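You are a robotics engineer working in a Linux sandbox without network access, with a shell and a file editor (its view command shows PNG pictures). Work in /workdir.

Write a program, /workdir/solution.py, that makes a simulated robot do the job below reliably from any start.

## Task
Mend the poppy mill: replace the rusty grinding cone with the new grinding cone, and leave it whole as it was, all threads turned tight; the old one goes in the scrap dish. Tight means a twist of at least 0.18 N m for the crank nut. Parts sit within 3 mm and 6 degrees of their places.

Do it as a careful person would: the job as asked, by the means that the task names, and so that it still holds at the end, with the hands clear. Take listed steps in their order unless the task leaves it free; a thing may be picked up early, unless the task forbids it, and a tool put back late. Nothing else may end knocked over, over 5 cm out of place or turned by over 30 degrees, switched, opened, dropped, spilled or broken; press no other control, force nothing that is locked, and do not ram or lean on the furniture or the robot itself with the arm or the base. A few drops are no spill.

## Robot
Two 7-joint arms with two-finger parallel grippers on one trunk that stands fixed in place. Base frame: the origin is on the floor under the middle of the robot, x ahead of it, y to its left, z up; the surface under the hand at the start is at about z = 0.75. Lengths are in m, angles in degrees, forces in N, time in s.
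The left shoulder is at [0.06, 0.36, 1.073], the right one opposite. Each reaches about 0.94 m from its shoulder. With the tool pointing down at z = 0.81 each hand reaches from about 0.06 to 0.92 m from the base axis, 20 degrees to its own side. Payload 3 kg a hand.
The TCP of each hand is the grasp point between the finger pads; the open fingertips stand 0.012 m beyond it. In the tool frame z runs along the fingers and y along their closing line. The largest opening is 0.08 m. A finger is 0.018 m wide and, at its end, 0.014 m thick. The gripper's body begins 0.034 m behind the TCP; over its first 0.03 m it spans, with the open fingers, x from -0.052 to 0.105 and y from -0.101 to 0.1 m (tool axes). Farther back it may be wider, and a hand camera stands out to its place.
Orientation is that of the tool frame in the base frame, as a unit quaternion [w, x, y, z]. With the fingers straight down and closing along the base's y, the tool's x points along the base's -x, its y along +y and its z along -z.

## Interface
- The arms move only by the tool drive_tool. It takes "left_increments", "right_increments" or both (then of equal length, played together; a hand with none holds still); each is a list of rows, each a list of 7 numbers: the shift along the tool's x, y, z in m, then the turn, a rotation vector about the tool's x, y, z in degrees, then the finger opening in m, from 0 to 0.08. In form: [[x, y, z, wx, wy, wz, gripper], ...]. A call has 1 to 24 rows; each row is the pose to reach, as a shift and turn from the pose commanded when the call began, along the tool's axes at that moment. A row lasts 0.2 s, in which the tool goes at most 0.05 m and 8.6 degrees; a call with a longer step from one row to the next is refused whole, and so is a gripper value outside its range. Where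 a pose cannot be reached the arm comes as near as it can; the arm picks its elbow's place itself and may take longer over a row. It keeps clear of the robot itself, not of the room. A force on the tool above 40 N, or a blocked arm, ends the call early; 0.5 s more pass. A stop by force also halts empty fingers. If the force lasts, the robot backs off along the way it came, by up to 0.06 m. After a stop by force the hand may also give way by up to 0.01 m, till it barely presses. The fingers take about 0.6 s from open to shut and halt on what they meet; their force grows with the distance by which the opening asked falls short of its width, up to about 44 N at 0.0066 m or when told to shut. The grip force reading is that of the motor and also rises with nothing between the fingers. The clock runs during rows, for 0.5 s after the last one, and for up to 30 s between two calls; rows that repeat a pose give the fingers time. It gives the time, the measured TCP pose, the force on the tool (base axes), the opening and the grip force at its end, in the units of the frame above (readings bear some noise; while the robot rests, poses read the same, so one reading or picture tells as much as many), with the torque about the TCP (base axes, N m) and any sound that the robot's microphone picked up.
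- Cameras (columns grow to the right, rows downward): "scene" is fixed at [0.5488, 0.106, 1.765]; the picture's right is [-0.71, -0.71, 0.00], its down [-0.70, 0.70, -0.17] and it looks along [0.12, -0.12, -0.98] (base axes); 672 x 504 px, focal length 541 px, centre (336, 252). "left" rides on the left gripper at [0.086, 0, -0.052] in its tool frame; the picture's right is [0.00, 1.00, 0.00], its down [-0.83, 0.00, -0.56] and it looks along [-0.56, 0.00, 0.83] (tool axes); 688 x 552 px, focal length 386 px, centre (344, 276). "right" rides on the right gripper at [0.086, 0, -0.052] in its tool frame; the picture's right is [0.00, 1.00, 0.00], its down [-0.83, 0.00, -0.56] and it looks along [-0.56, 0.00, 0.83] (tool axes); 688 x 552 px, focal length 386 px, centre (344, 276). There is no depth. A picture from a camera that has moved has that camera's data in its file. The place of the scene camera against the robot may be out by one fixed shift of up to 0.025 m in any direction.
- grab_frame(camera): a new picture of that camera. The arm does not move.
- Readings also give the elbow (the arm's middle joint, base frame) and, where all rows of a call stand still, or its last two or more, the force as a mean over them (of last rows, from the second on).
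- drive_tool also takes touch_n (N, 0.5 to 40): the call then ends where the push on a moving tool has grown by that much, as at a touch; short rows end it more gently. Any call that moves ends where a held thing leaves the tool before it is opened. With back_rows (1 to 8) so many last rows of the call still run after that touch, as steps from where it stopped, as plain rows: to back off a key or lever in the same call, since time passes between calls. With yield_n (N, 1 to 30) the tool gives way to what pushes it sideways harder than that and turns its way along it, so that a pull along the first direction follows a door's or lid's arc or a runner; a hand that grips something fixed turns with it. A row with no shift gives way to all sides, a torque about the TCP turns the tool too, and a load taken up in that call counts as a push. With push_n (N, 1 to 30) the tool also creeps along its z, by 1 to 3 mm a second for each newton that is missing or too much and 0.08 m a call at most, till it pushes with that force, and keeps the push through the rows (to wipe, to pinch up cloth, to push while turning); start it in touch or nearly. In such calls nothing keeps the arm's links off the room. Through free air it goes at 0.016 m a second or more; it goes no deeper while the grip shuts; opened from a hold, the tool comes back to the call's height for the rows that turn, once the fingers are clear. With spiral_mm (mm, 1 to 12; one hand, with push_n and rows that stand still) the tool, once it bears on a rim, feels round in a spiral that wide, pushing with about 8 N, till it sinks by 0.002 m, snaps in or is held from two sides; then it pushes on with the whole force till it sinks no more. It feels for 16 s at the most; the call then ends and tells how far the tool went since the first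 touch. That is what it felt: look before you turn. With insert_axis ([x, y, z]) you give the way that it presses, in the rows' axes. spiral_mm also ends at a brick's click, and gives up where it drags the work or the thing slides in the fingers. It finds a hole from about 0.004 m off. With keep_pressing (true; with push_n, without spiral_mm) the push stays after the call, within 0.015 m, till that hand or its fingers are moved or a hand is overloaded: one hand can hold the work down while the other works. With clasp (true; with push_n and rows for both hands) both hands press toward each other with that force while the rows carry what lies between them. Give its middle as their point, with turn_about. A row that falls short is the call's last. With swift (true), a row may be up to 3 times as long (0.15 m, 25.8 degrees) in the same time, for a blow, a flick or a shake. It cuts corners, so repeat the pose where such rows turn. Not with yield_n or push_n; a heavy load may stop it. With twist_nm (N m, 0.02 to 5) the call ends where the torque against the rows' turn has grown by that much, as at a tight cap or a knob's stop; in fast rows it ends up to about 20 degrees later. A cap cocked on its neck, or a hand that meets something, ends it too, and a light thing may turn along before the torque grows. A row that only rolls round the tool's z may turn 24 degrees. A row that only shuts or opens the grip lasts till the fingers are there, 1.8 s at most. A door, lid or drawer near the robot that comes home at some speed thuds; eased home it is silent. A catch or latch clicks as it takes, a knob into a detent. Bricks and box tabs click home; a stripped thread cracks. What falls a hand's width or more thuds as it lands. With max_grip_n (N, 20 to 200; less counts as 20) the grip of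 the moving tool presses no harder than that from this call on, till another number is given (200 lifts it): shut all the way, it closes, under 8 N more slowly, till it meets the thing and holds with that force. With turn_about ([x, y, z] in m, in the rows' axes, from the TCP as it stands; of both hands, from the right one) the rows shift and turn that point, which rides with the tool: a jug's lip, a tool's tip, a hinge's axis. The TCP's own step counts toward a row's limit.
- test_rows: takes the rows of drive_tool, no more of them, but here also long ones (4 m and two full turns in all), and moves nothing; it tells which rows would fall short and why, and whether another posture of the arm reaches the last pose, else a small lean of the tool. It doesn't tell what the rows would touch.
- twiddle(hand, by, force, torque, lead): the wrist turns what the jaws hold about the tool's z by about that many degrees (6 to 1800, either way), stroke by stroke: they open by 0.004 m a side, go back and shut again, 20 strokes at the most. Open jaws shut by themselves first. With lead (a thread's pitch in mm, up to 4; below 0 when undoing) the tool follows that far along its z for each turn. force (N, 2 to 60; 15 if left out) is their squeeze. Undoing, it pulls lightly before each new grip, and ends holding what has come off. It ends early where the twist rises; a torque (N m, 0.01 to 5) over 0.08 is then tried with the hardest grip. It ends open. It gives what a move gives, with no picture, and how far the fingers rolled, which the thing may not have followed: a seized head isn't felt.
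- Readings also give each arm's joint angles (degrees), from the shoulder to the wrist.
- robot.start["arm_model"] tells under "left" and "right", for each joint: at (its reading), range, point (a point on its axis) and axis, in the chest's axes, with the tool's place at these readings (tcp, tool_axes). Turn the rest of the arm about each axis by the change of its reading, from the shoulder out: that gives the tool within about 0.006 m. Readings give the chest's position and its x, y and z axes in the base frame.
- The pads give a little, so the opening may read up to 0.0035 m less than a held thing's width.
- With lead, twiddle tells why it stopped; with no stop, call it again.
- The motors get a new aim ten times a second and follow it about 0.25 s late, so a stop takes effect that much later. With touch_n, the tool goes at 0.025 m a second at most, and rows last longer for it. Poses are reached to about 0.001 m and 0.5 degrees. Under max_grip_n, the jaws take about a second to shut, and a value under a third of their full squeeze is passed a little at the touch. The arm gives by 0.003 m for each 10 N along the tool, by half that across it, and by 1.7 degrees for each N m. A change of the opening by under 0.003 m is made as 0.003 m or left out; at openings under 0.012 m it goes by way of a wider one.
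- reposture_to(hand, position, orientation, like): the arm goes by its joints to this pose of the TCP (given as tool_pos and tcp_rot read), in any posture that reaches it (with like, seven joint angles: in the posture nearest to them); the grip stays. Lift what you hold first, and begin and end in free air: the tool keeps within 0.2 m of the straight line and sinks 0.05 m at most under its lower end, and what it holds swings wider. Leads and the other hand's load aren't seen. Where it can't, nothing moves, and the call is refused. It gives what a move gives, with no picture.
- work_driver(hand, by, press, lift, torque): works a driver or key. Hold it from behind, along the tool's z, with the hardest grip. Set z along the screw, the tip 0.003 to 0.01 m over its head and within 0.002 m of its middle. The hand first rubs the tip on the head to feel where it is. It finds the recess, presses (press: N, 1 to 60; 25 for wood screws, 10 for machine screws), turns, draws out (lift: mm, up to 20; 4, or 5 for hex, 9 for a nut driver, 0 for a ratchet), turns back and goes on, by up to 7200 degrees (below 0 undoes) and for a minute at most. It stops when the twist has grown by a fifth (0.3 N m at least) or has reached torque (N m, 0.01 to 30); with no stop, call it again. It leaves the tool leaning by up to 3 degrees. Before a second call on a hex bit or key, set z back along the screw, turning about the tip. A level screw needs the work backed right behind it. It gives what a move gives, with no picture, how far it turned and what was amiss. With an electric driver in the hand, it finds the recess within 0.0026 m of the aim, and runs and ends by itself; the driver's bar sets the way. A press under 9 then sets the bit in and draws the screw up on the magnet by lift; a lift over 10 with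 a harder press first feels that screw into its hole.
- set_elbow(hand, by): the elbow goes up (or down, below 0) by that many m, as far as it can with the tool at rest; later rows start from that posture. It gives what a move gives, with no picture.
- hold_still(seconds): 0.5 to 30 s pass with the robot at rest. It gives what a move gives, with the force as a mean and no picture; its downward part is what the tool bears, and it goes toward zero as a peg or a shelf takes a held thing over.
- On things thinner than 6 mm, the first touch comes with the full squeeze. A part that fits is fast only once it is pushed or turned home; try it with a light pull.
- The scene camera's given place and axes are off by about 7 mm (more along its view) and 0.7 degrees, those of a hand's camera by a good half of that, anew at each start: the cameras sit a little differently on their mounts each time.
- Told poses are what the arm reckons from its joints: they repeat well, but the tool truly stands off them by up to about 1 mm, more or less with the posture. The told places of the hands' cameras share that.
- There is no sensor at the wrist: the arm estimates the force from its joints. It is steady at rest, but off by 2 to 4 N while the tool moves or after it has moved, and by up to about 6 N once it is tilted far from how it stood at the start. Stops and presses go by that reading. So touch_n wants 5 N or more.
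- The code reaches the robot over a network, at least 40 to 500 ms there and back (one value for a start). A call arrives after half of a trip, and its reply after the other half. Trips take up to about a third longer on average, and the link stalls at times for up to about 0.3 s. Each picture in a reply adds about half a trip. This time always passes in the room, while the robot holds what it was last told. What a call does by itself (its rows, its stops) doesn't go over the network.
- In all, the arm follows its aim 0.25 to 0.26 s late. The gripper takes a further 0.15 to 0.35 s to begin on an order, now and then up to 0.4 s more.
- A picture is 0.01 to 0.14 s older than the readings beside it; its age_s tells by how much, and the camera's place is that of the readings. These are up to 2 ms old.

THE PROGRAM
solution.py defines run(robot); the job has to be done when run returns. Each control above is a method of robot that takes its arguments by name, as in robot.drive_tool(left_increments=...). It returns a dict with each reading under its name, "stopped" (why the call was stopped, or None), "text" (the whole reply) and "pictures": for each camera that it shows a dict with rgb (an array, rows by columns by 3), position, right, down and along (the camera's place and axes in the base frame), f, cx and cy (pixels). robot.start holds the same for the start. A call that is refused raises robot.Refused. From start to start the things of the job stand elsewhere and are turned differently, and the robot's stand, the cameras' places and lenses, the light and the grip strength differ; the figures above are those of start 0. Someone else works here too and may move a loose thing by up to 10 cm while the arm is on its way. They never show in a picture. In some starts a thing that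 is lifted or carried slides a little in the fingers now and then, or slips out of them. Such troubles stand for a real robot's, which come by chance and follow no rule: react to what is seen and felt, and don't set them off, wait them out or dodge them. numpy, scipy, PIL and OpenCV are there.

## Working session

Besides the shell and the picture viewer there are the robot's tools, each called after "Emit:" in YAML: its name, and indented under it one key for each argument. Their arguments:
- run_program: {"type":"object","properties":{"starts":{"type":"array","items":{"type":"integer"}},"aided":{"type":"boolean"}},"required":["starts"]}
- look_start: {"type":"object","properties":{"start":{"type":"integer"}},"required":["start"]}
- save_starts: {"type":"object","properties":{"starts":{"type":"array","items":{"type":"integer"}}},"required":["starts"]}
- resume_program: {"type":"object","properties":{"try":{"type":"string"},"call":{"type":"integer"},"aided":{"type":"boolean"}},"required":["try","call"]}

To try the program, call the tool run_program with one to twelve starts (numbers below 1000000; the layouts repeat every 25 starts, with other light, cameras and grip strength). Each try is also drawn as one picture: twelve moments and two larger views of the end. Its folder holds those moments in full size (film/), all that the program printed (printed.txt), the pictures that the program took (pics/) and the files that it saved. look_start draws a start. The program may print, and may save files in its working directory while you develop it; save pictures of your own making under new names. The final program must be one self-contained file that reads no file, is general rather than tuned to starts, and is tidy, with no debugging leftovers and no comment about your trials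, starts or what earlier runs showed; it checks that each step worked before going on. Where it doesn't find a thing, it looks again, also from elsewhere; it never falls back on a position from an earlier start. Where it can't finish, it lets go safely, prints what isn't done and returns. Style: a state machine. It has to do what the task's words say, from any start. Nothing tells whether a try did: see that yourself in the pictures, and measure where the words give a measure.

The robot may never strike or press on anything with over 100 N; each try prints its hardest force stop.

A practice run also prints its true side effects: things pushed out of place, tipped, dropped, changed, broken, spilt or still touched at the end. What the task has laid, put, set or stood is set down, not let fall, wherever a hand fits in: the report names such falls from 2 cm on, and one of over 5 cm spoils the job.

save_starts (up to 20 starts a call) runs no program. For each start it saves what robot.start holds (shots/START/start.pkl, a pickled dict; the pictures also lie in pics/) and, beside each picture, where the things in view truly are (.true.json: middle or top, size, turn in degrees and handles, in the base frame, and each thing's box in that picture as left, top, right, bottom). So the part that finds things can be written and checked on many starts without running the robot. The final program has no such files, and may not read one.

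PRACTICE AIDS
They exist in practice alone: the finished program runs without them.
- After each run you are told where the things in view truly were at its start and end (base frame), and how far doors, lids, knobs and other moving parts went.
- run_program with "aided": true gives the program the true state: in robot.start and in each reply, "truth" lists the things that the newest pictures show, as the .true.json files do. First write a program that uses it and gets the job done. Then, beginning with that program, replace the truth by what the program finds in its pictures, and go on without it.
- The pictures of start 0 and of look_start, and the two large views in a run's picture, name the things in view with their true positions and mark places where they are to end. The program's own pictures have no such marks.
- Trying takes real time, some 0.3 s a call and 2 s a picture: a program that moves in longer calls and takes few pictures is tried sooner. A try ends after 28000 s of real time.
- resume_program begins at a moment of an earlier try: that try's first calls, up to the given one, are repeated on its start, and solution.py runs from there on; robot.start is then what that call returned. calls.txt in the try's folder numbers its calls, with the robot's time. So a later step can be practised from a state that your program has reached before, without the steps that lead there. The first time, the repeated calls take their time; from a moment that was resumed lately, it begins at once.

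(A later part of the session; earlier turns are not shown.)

Emit:
run_program:
  starts: [246,247,248,249,250,251,252,253,254,255,256,257]

```text
start 246: the program ran to its end; ended at 605 s after 167 calls; force stops 0; side effects: none; picture: runs/047_start246/film.png
truly, at the start (base frame, m): grinding cone middle [0.694, -0.262, 0.784], turned 69.0 degrees; bearing bridge middle [0.765, -0.03, 0.871], turned -90.0 degrees; mill crank middle [0.765, -0.072, 0.897], turned -90.0 degrees; crank nut middle [0.765, -0.03, 0.898], turned -90.0 degrees; rusty grinding cone middle [0.765, -0.03, 0.844], turned -90.0 degrees; dish top [0.71, 0.175, 0.766], turned -90.0 degrees; scrap dish middle [0.71, 0.175, 0.771], turned -90.0 degrees
truly, at the end (base frame, m): grinding cone middle [0.765, -0.031, 0.844], turned 88.0 degrees; bearing bridge middle [0.765, -0.03, 0.871], turned -90.0 degrees; mill crank middle [0.764, -0.072, 0.897], turned -91.0 degrees; crank nut middle [0.765, -0.03, 0.898], turned 65.0 degrees; rusty grinding cone middle [0.698, 0.163, 0.788], turned -91.0 degrees; dish top [0.71, 0.175, 0.766], turned -90.0 degrees
The mill is mended and the rusty cone lies in the scrap dish.

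start 247: the program ran to its end; ended at 647 s after 189 calls; force stops 0; side effects: none; picture: runs/047_start247/film.png
truly, at the start (base frame, m): grinding cone middle [0.685, -0.249, 0.784], turned -54.0 degrees; bearing bridge middle [0.765, -0.08, 0.871], turned -90.0 degrees; mill crank middle [0.765, -0.121, 0.897], turned -90.0 degrees; crank nut middle [0.765, -0.08, 0.898], turned -90.0 degrees; rusty grinding cone middle [0.765, -0.08, 0.844], turned -90.0 degrees; dish top [0.71, 0.125, 0.766], turned -90.0 degrees; scrap dish middle [0.71, 0.125, 0.771], turned -90.0 degrees; poppy mill middle [0.765, -0.08, 0.832], turned -90.0 degrees
truly, at the end (base frame, m): grinding cone middle [0.764, -0.08, 0.844], turned -26.0 degrees; bearing bridge middle [0.764, -0.08, 0.871], turned -90.0 degrees; mill crank middle [0.764, -0.122, 0.897], turned -89.0 degrees; crank nut middle [0.764, -0.08, 0.898], turned 58.0 degrees; rusty grinding cone middle [0.699, 0.118, 0.788], turned -97.0 degrees; dish top [0.71, 0.125, 0.766], turned -90.0 degrees
The crank has turned away from its place.
The mill is mended and the rusty cone lies in the scrap dish.

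start 248: the program ran to its end; ended at 736 s after 219 calls; force stops 0; side effects: none; picture: runs/047_start248/film.png
truly, at the start (base frame, m): grinding cone middle [0.73, -0.137, 0.784], turned 6.0 degrees; bearing bridge middle [0.765, 0.02, 0.871], turned -90.0 degrees; mill crank middle [0.765, -0.022, 0.897], turned -90.0 degrees; crank nut middle [0.765, 0.02, 0.898], turned -90.0 degrees; rusty grinding cone middle [0.765, 0.02, 0.844], turned -90.0 degrees; dish top [0.71, 0.225, 0.766], turned -90.0 degrees; scrap dish middle [0.71, 0.225, 0.771], turned -90.0 degrees
truly, at the end (base frame, m): grinding cone middle [0.763, 0.02, 0.844], turned 18.0 degrees; bearing bridge middle [0.764, 0.02, 0.871], turned -90.0 degrees; mill crank middle [0.762, -0.022, 0.897], turned -92.0 degrees; crank nut middle [0.763, 0.02, 0.898], turned -119.0 degrees; rusty grinding cone middle [0.709, 0.226, 0.788], turned -89.0 degrees; dish top [0.71, 0.225, 0.766], turned -90.0 degrees
The rusty grinding cone slipped out of the fingers.
The new grinding cone isn't where it was expected.
The mill is mended and the rusty cone lies in the scrap dish.

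start 249: the program ran to its end; ended at 645 s after 167 calls; force stops 0; side effects: none; picture: runs/047_start249/film.png
truly, at the start (base frame, m): grinding cone middle [0.713, -0.267, 0.784], turned -173.0 degrees; bearing bridge middle [0.765, -0.03, 0.871], turned -90.0 degrees; mill crank middle [0.765, -0.071, 0.897], turned -90.0 degrees; crank nut middle [0.765, -0.03, 0.898], turned -90.0 degrees; rusty grinding cone middle [0.765, -0.03, 0.844], turned -90.0 degrees; dish top [0.71, 0.175, 0.766], turned -90.0 degrees; scrap dish middle [0.71, 0.175, 0.771], turned -90.0 degrees
truly, at the end (base frame, m): grinding cone middle [0.765, -0.03, 0.844], turned -153.0 degrees; bearing bridge middle [0.764, -0.03, 0.871], turned -90.0 degrees; mill crank middle [0.765, -0.071, 0.897], turned -90.0 degrees; crank nut middle [0.765, -0.03, 0.898], turned 64.0 degrees; rusty grinding cone middle [0.697, 0.162, 0.788], turned -92.0 degrees; dish top [0.71, 0.175, 0.766], turned -90.0 degrees
The mill is mended and the rusty cone lies in the scrap dish.

start 250: the program ran to its end; ended at 712 s after 204 calls; force stops 0; side effects: none; picture: runs/047_start250/film.png
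truly, at the start (base frame, m): grinding cone middle [0.633, -0.185, 0.784], turned 134.0 degrees; bearing bridge middle [0.765, 0.02, 0.871], turned -90.0 degrees; mill crank middle [0.765, -0.022, 0.897], turned -90.0 degrees; crank nut middle [0.765, 0.02, 0.898], turned -90.0 degrees; rusty grinding cone middle [0.765, 0.02, 0.844], turned -90.0 degrees; dish top [0.71, 0.225, 0.766], turned -90.0 degrees; scrap dish middle [0.71, 0.225, 0.771], turned -90.0 degrees; poppy mill middle [0.765, 0.02, 0.832], turned -90.0 degrees; mill work board middle [0.795, 0.02, 0.756], turned -90.0 degrees
truly, at the end (base frame, m): grinding cone middle [0.765, 0.019, 0.844], turned 153.0 degrees; bearing bridge middle [0.764, 0.02, 0.871], turned -90.0 degrees; mill crank middle [0.764, -0.022, 0.897], turned -90.0 degrees; crank nut middle [0.765, 0.02, 0.898], turned -134.0 degrees; rusty grinding cone middle [0.711, 0.224, 0.788], turned -90.0 degrees; dish top [0.71, 0.225, 0.766], turned -90.0 degrees
The crank slipped out of the fingers.
The bearing bridge slipped out of the fingers.
The mill is mended and the rusty cone lies in the scrap dish.

start 251: the program ran to its end; ended at 632 s after 182 calls; force stops 0; side effects: none; picture: runs/047_start251/film.png
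truly, at the start (base frame, m): grinding cone middle [0.695, -0.246, 0.784], turned -116.0 degrees; bearing bridge middle [0.765, -0.08, 0.871], turned -90.0 degrees; mill crank middle [0.765, -0.121, 0.897], turned -90.0 degrees; crank nut middle [0.765, -0.08, 0.898], turned -90.0 degrees; rusty grinding cone middle [0.765, -0.08, 0.844], turned -90.0 degrees; dish top [0.71, 0.125, 0.766], turned -90.0 degrees; scrap dish middle [0.71, 0.125, 0.771], turned -90.0 degrees; poppy mill middle [0.765, -0.08, 0.832], turned -90.0 degrees
truly, at the end (base frame, m): grinding cone middle [0.765, -0.08, 0.844], turned -106.0 degrees; bearing bridge middle [0.765, -0.08, 0.871], turned -90.0 degrees; mill crank middle [0.765, -0.122, 0.897], turned -90.0 degrees; crank nut middle [0.765, -0.08, 0.898], turned 65.0 degrees; rusty grinding cone middle [0.7, 0.117, 0.788], turned -90.0 degrees; dish top [0.71, 0.125, 0.766], turned -90.0 degrees
The bearing bridge isn't where it was expected.
The mill is mended and the rusty cone lies in the scrap dish.

start 252: the program ran to its end; ended at 616 s after 188 calls; force stops 0; side effects: none; picture: runs/047_start252/film.png
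truly, at the start (base frame, m): grinding cone middle [0.696, -0.208, 0.784], turned 126.0 degrees; bearing bridge middle [0.765, 0.02, 0.871], turned -90.0 degrees; mill crank middle [0.765, -0.021, 0.897], turned -90.0 degrees; crank nut middle [0.765, 0.02, 0.898], turned -90.0 degrees; rusty grinding cone middle [0.765, 0.02, 0.844], turned -90.0 degrees; dish top [0.71, 0.225, 0.766], turned -90.0 degrees; scrap dish middle [0.71, 0.225, 0.771], turned -90.0 degrees
truly, at the end (base frame, m): grinding cone middle [0.765, 0.02, 0.844], turned 131.0 degrees; bearing bridge middle [0.765, 0.02, 0.871], turned -90.0 degrees; mill crank middle [0.765, -0.021, 0.897], turned -90.0 degrees; crank nut middle [0.765, 0.02, 0.898], turned -117.0 degrees; rusty grinding cone middle [0.71, 0.226, 0.788], turned -90.0 degrees; dish top [0.71, 0.225, 0.766], turned -90.0 degrees
The mill is mended and the rusty cone lies in the scrap dish.

start 253: the program ran to its end; ended at 635 s after 173 calls; force stops 0; side effects: none; picture: runs/047_start253/film.png
truly, at the start (base frame, m): grinding cone middle [0.638, -0.216, 0.784], turned 93.0 degrees; bearing bridge middle [0.765, -0.08, 0.871], turned -90.0 degrees; mill crank middle [0.765, -0.121, 0.897], turned -90.0 degrees; crank nut middle [0.765, -0.08, 0.898], turned -90.0 degrees; rusty grinding cone middle [0.765, -0.08, 0.844], turned -90.0 degrees; dish top [0.71, 0.125, 0.766], turned -90.0 degrees; scrap dish middle [0.71, 0.125, 0.771], turned -90.0 degrees
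truly, at the end (base frame, m): grinding cone middle [0.766, -0.081, 0.844], turned 106.0 degrees; bearing bridge middle [0.766, -0.08, 0.871], turned -90.0 degrees; mill crank middle [0.766, -0.122, 0.897], turned -90.0 degrees; crank nut middle [0.765, -0.08, 0.898], turned 66.0 degrees; rusty grinding cone middle [0.7, 0.115, 0.788], turned -90.0 degrees; dish top [0.71, 0.125, 0.766], turned -90.0 degrees
The mill is mended and the rusty cone lies in the scrap dish.

start 254: the program ran to its end; ended at 604 s after 175 calls; force stops 0; side effects: none; picture: runs/047_start254/film.png
truly, at the start (base frame, m): grinding cone middle [0.705, -0.199, 0.784], turned 165.0 degrees; bearing bridge middle [0.765, -0.08, 0.871], turned -90.0 degrees; mill crank middle [0.765, -0.121, 0.897], turned -90.0 degrees; crank nut middle [0.765, -0.08, 0.898], turned -90.0 degrees; rusty grinding cone middle [0.765, -0.08, 0.844], turned -90.0 degrees; dish top [0.71, 0.125, 0.766], turned -90.0 degrees; scrap dish middle [0.71, 0.125, 0.771], turned -90.0 degrees; poppy mill middle [0.765, -0.08, 0.832], turned -90.0 degrees; mill work board middle [0.795, -0.08, 0.756], turned -90.0 degrees
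truly, at the end (base frame, m): grinding cone middle [0.766, -0.08, 0.844], turned 168.0 degrees; bearing bridge middle [0.766, -0.08, 0.871], turned -90.0 degrees; mill crank middle [0.765, -0.121, 0.897], turned -91.0 degrees; crank nut middle [0.765, -0.08, 0.898], turned 65.0 degrees; rusty grinding cone middle [0.699, 0.117, 0.788], turned -90.0 degrees; dish top [0.71, 0.125, 0.766], turned -90.0 degrees
The crank nut hasn't come tight.
The mill is mended and the rusty cone lies in the scrap dish.

start 255: the program ran to its end; ended at 612 s after 169 calls; force stops 0; side effects: none; picture: runs/047_start255/film.png
truly, at the start (base frame, m): grinding cone middle [0.645, -0.118, 0.784], turned 54.0 degrees; bearing bridge middle [0.765, -0.08, 0.871], turned -90.0 degrees; mill crank middle [0.765, -0.122, 0.897], turned -90.0 degrees; crank nut middle [0.765, -0.08, 0.898], turned -90.0 degrees; rusty grinding cone middle [0.765, -0.08, 0.844], turned -90.0 degrees; dish top [0.71, 0.125, 0.766], turned -90.0 degrees; scrap dish middle [0.71, 0.125, 0.771], turned -90.0 degrees
truly, at the end (base frame, m): grinding cone middle [0.766, -0.08, 0.844], turned 54.0 degrees; bearing bridge middle [0.766, -0.08, 0.871], turned -90.0 degrees; mill crank middle [0.766, -0.122, 0.897], turned -89.0 degrees; crank nut middle [0.765, -0.08, 0.898], turned 15.0 degrees; rusty grinding cone middle [0.701, 0.119, 0.788], turned -81.0 degrees; dish top [0.71, 0.125, 0.766], turned -90.0 degrees
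The mill is mended and the rusty cone lies in the scrap dish.

start 256: the program ran to its end; ended at 668 s after 169 calls; force stops 0; side effects: none; picture: runs/047_start256/film.png
truly, at the start (base frame, m): grinding cone middle [0.699, -0.057, 0.784], turned 158.0 degrees; bearing bridge middle [0.765, 0.07, 0.871], turned -90.0 degrees; mill crank middle [0.765, 0.028, 0.897], turned -90.0 degrees; crank nut middle [0.765, 0.07, 0.898], turned -90.0 degrees; rusty grinding cone middle [0.765, 0.07, 0.844], turned -90.0 degrees; dish top [0.71, 0.275, 0.766], turned -90.0 degrees; scrap dish middle [0.71, 0.275, 0.771], turned -90.0 degrees; poppy mill middle [0.765, 0.07, 0.832], turned -90.0 degrees
truly, at the end (base frame, m): grinding cone middle [0.765, 0.069, 0.844], turned 168.0 degrees; bearing bridge middle [0.765, 0.07, 0.871], turned -90.0 degrees; mill crank middle [0.765, 0.029, 0.897], turned -89.0 degrees; crank nut middle [0.765, 0.07, 0.898], turned -119.0 degrees; rusty grinding cone middle [0.71, 0.276, 0.788], turned -90.0 degrees; dish top [0.71, 0.275, 0.766], turned -90.0 degrees
The mill is mended and the rusty cone lies in the scrap dish.

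start 257: the program ran to its end; ended at 598 s after 166 calls; force stops 0; side effects: none; picture: runs/047_start257/film.png
truly, at the start (base frame, m): grinding cone middle [0.642, -0.051, 0.784], turned 161.0 degrees; bearing bridge middle [0.765, 0.02, 0.871], turned -90.0 degrees; mill crank middle [0.765, -0.022, 0.897], turned -90.0 degrees; crank nut middle [0.765, 0.02, 0.898], turned -90.0 degrees; rusty grinding cone middle [0.765, 0.02, 0.844], turned -90.0 degrees; dish top [0.71, 0.225, 0.766], turned -90.0 degrees; scrap dish middle [0.71, 0.225, 0.771], turned -90.0 degrees; poppy mill middle [0.765, 0.02, 0.832], turned -90.0 degrees
truly, at the end (base frame, m): grinding cone middle [0.765, 0.02, 0.844], turned 172.0 degrees; bearing bridge middle [0.764, 0.02, 0.871], turned -90.0 degrees; mill crank middle [0.765, -0.021, 0.897], turned -90.0 degrees; crank nut middle [0.765, 0.02, 0.898], turned -117.0 degrees; rusty grinding cone middle [0.71, 0.224, 0.788], turned -90.0 degrees; dish top [0.71, 0.225, 0.766], turned -90.0 degrees
The mill is mended and the rusty cone lies in the scrap dish.
```

View /workdir/runs/047_start248/film.png

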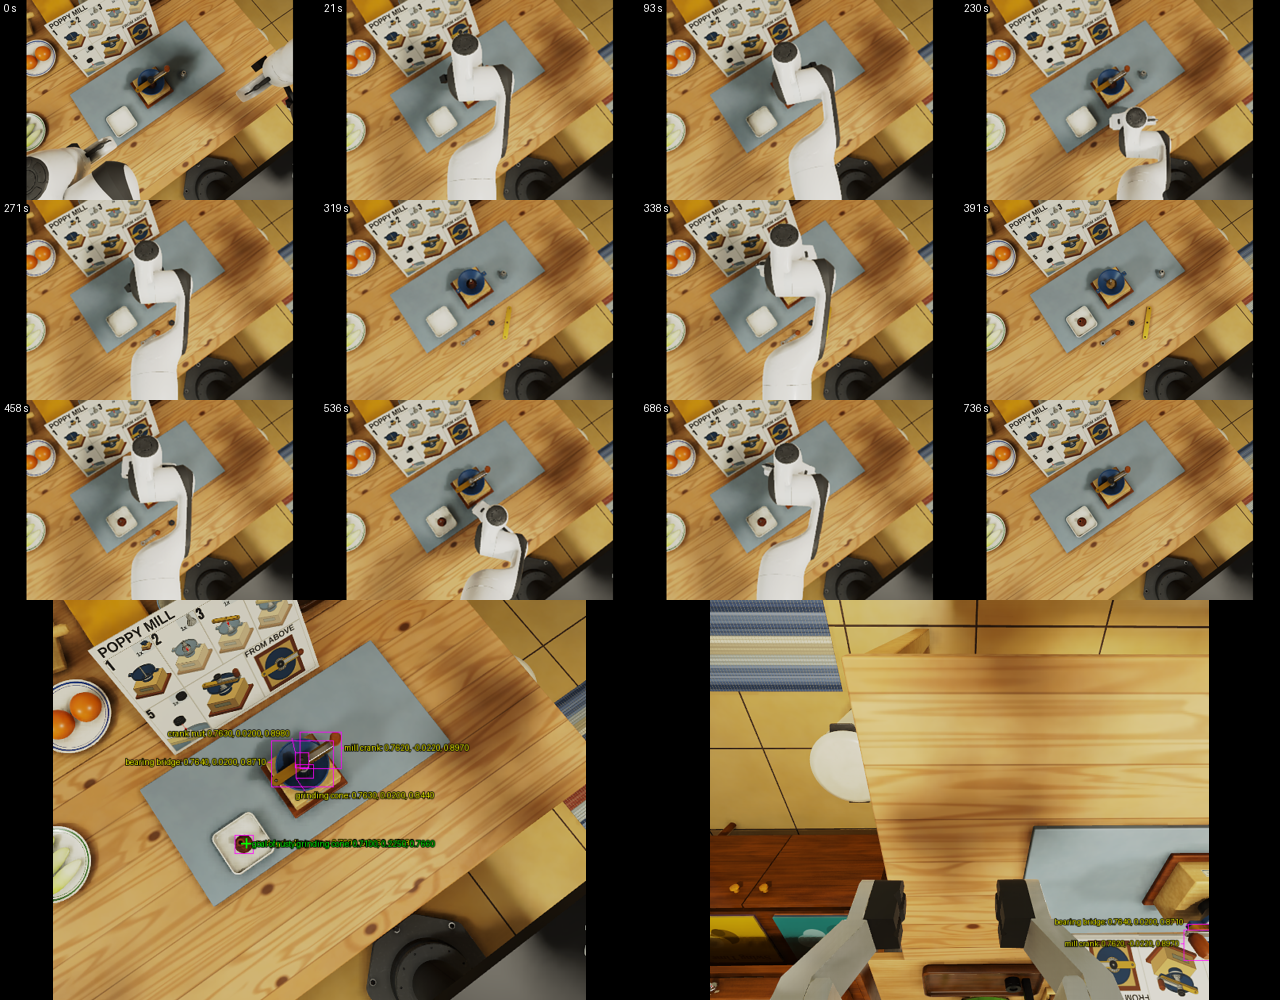

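```bash
cd /workdir; md5sum solution.py runs/047_start248/solution.py runs/034_start234/solution.py; grep -n -E "open\(|pickle|truth|\.json" solution.py; grep -c slipped runs/034_*/printed.txt runs/047_*/printed.txt | grep -v ':0'; cat runs/034_*/printed.txt runs/047_*/printed.txt | sort | uniq -c
```

```text
f47b070f39a5d7d0c055321687e296e5  solution.py
f47b070f39a5d7d0c055321687e296e5  runs/047_start248/solution.py
f47b070f39a5d7d0c055321687e296e5  runs/034_start234/solution.py
runs/034_start238/printed.txt:1
runs/034_start242/printed.txt:2
runs/047_start248/printed.txt:1
runs/047_start250/printed.txt:2
      2 The bearing bridge isn't where it was expected.
      2 The bearing bridge slipped out of the fingers.
      2 The crank has turned away from its place.
      1 The crank nut hasn't come tight.
      2 The crank slipped out of the fingers.
     24 The mill is mended and the rusty cone lies in the scrap dish.
      2 The new grinding cone isn't where it was expected.
      2 The rusty grinding cone slipped out of the fingers.
```

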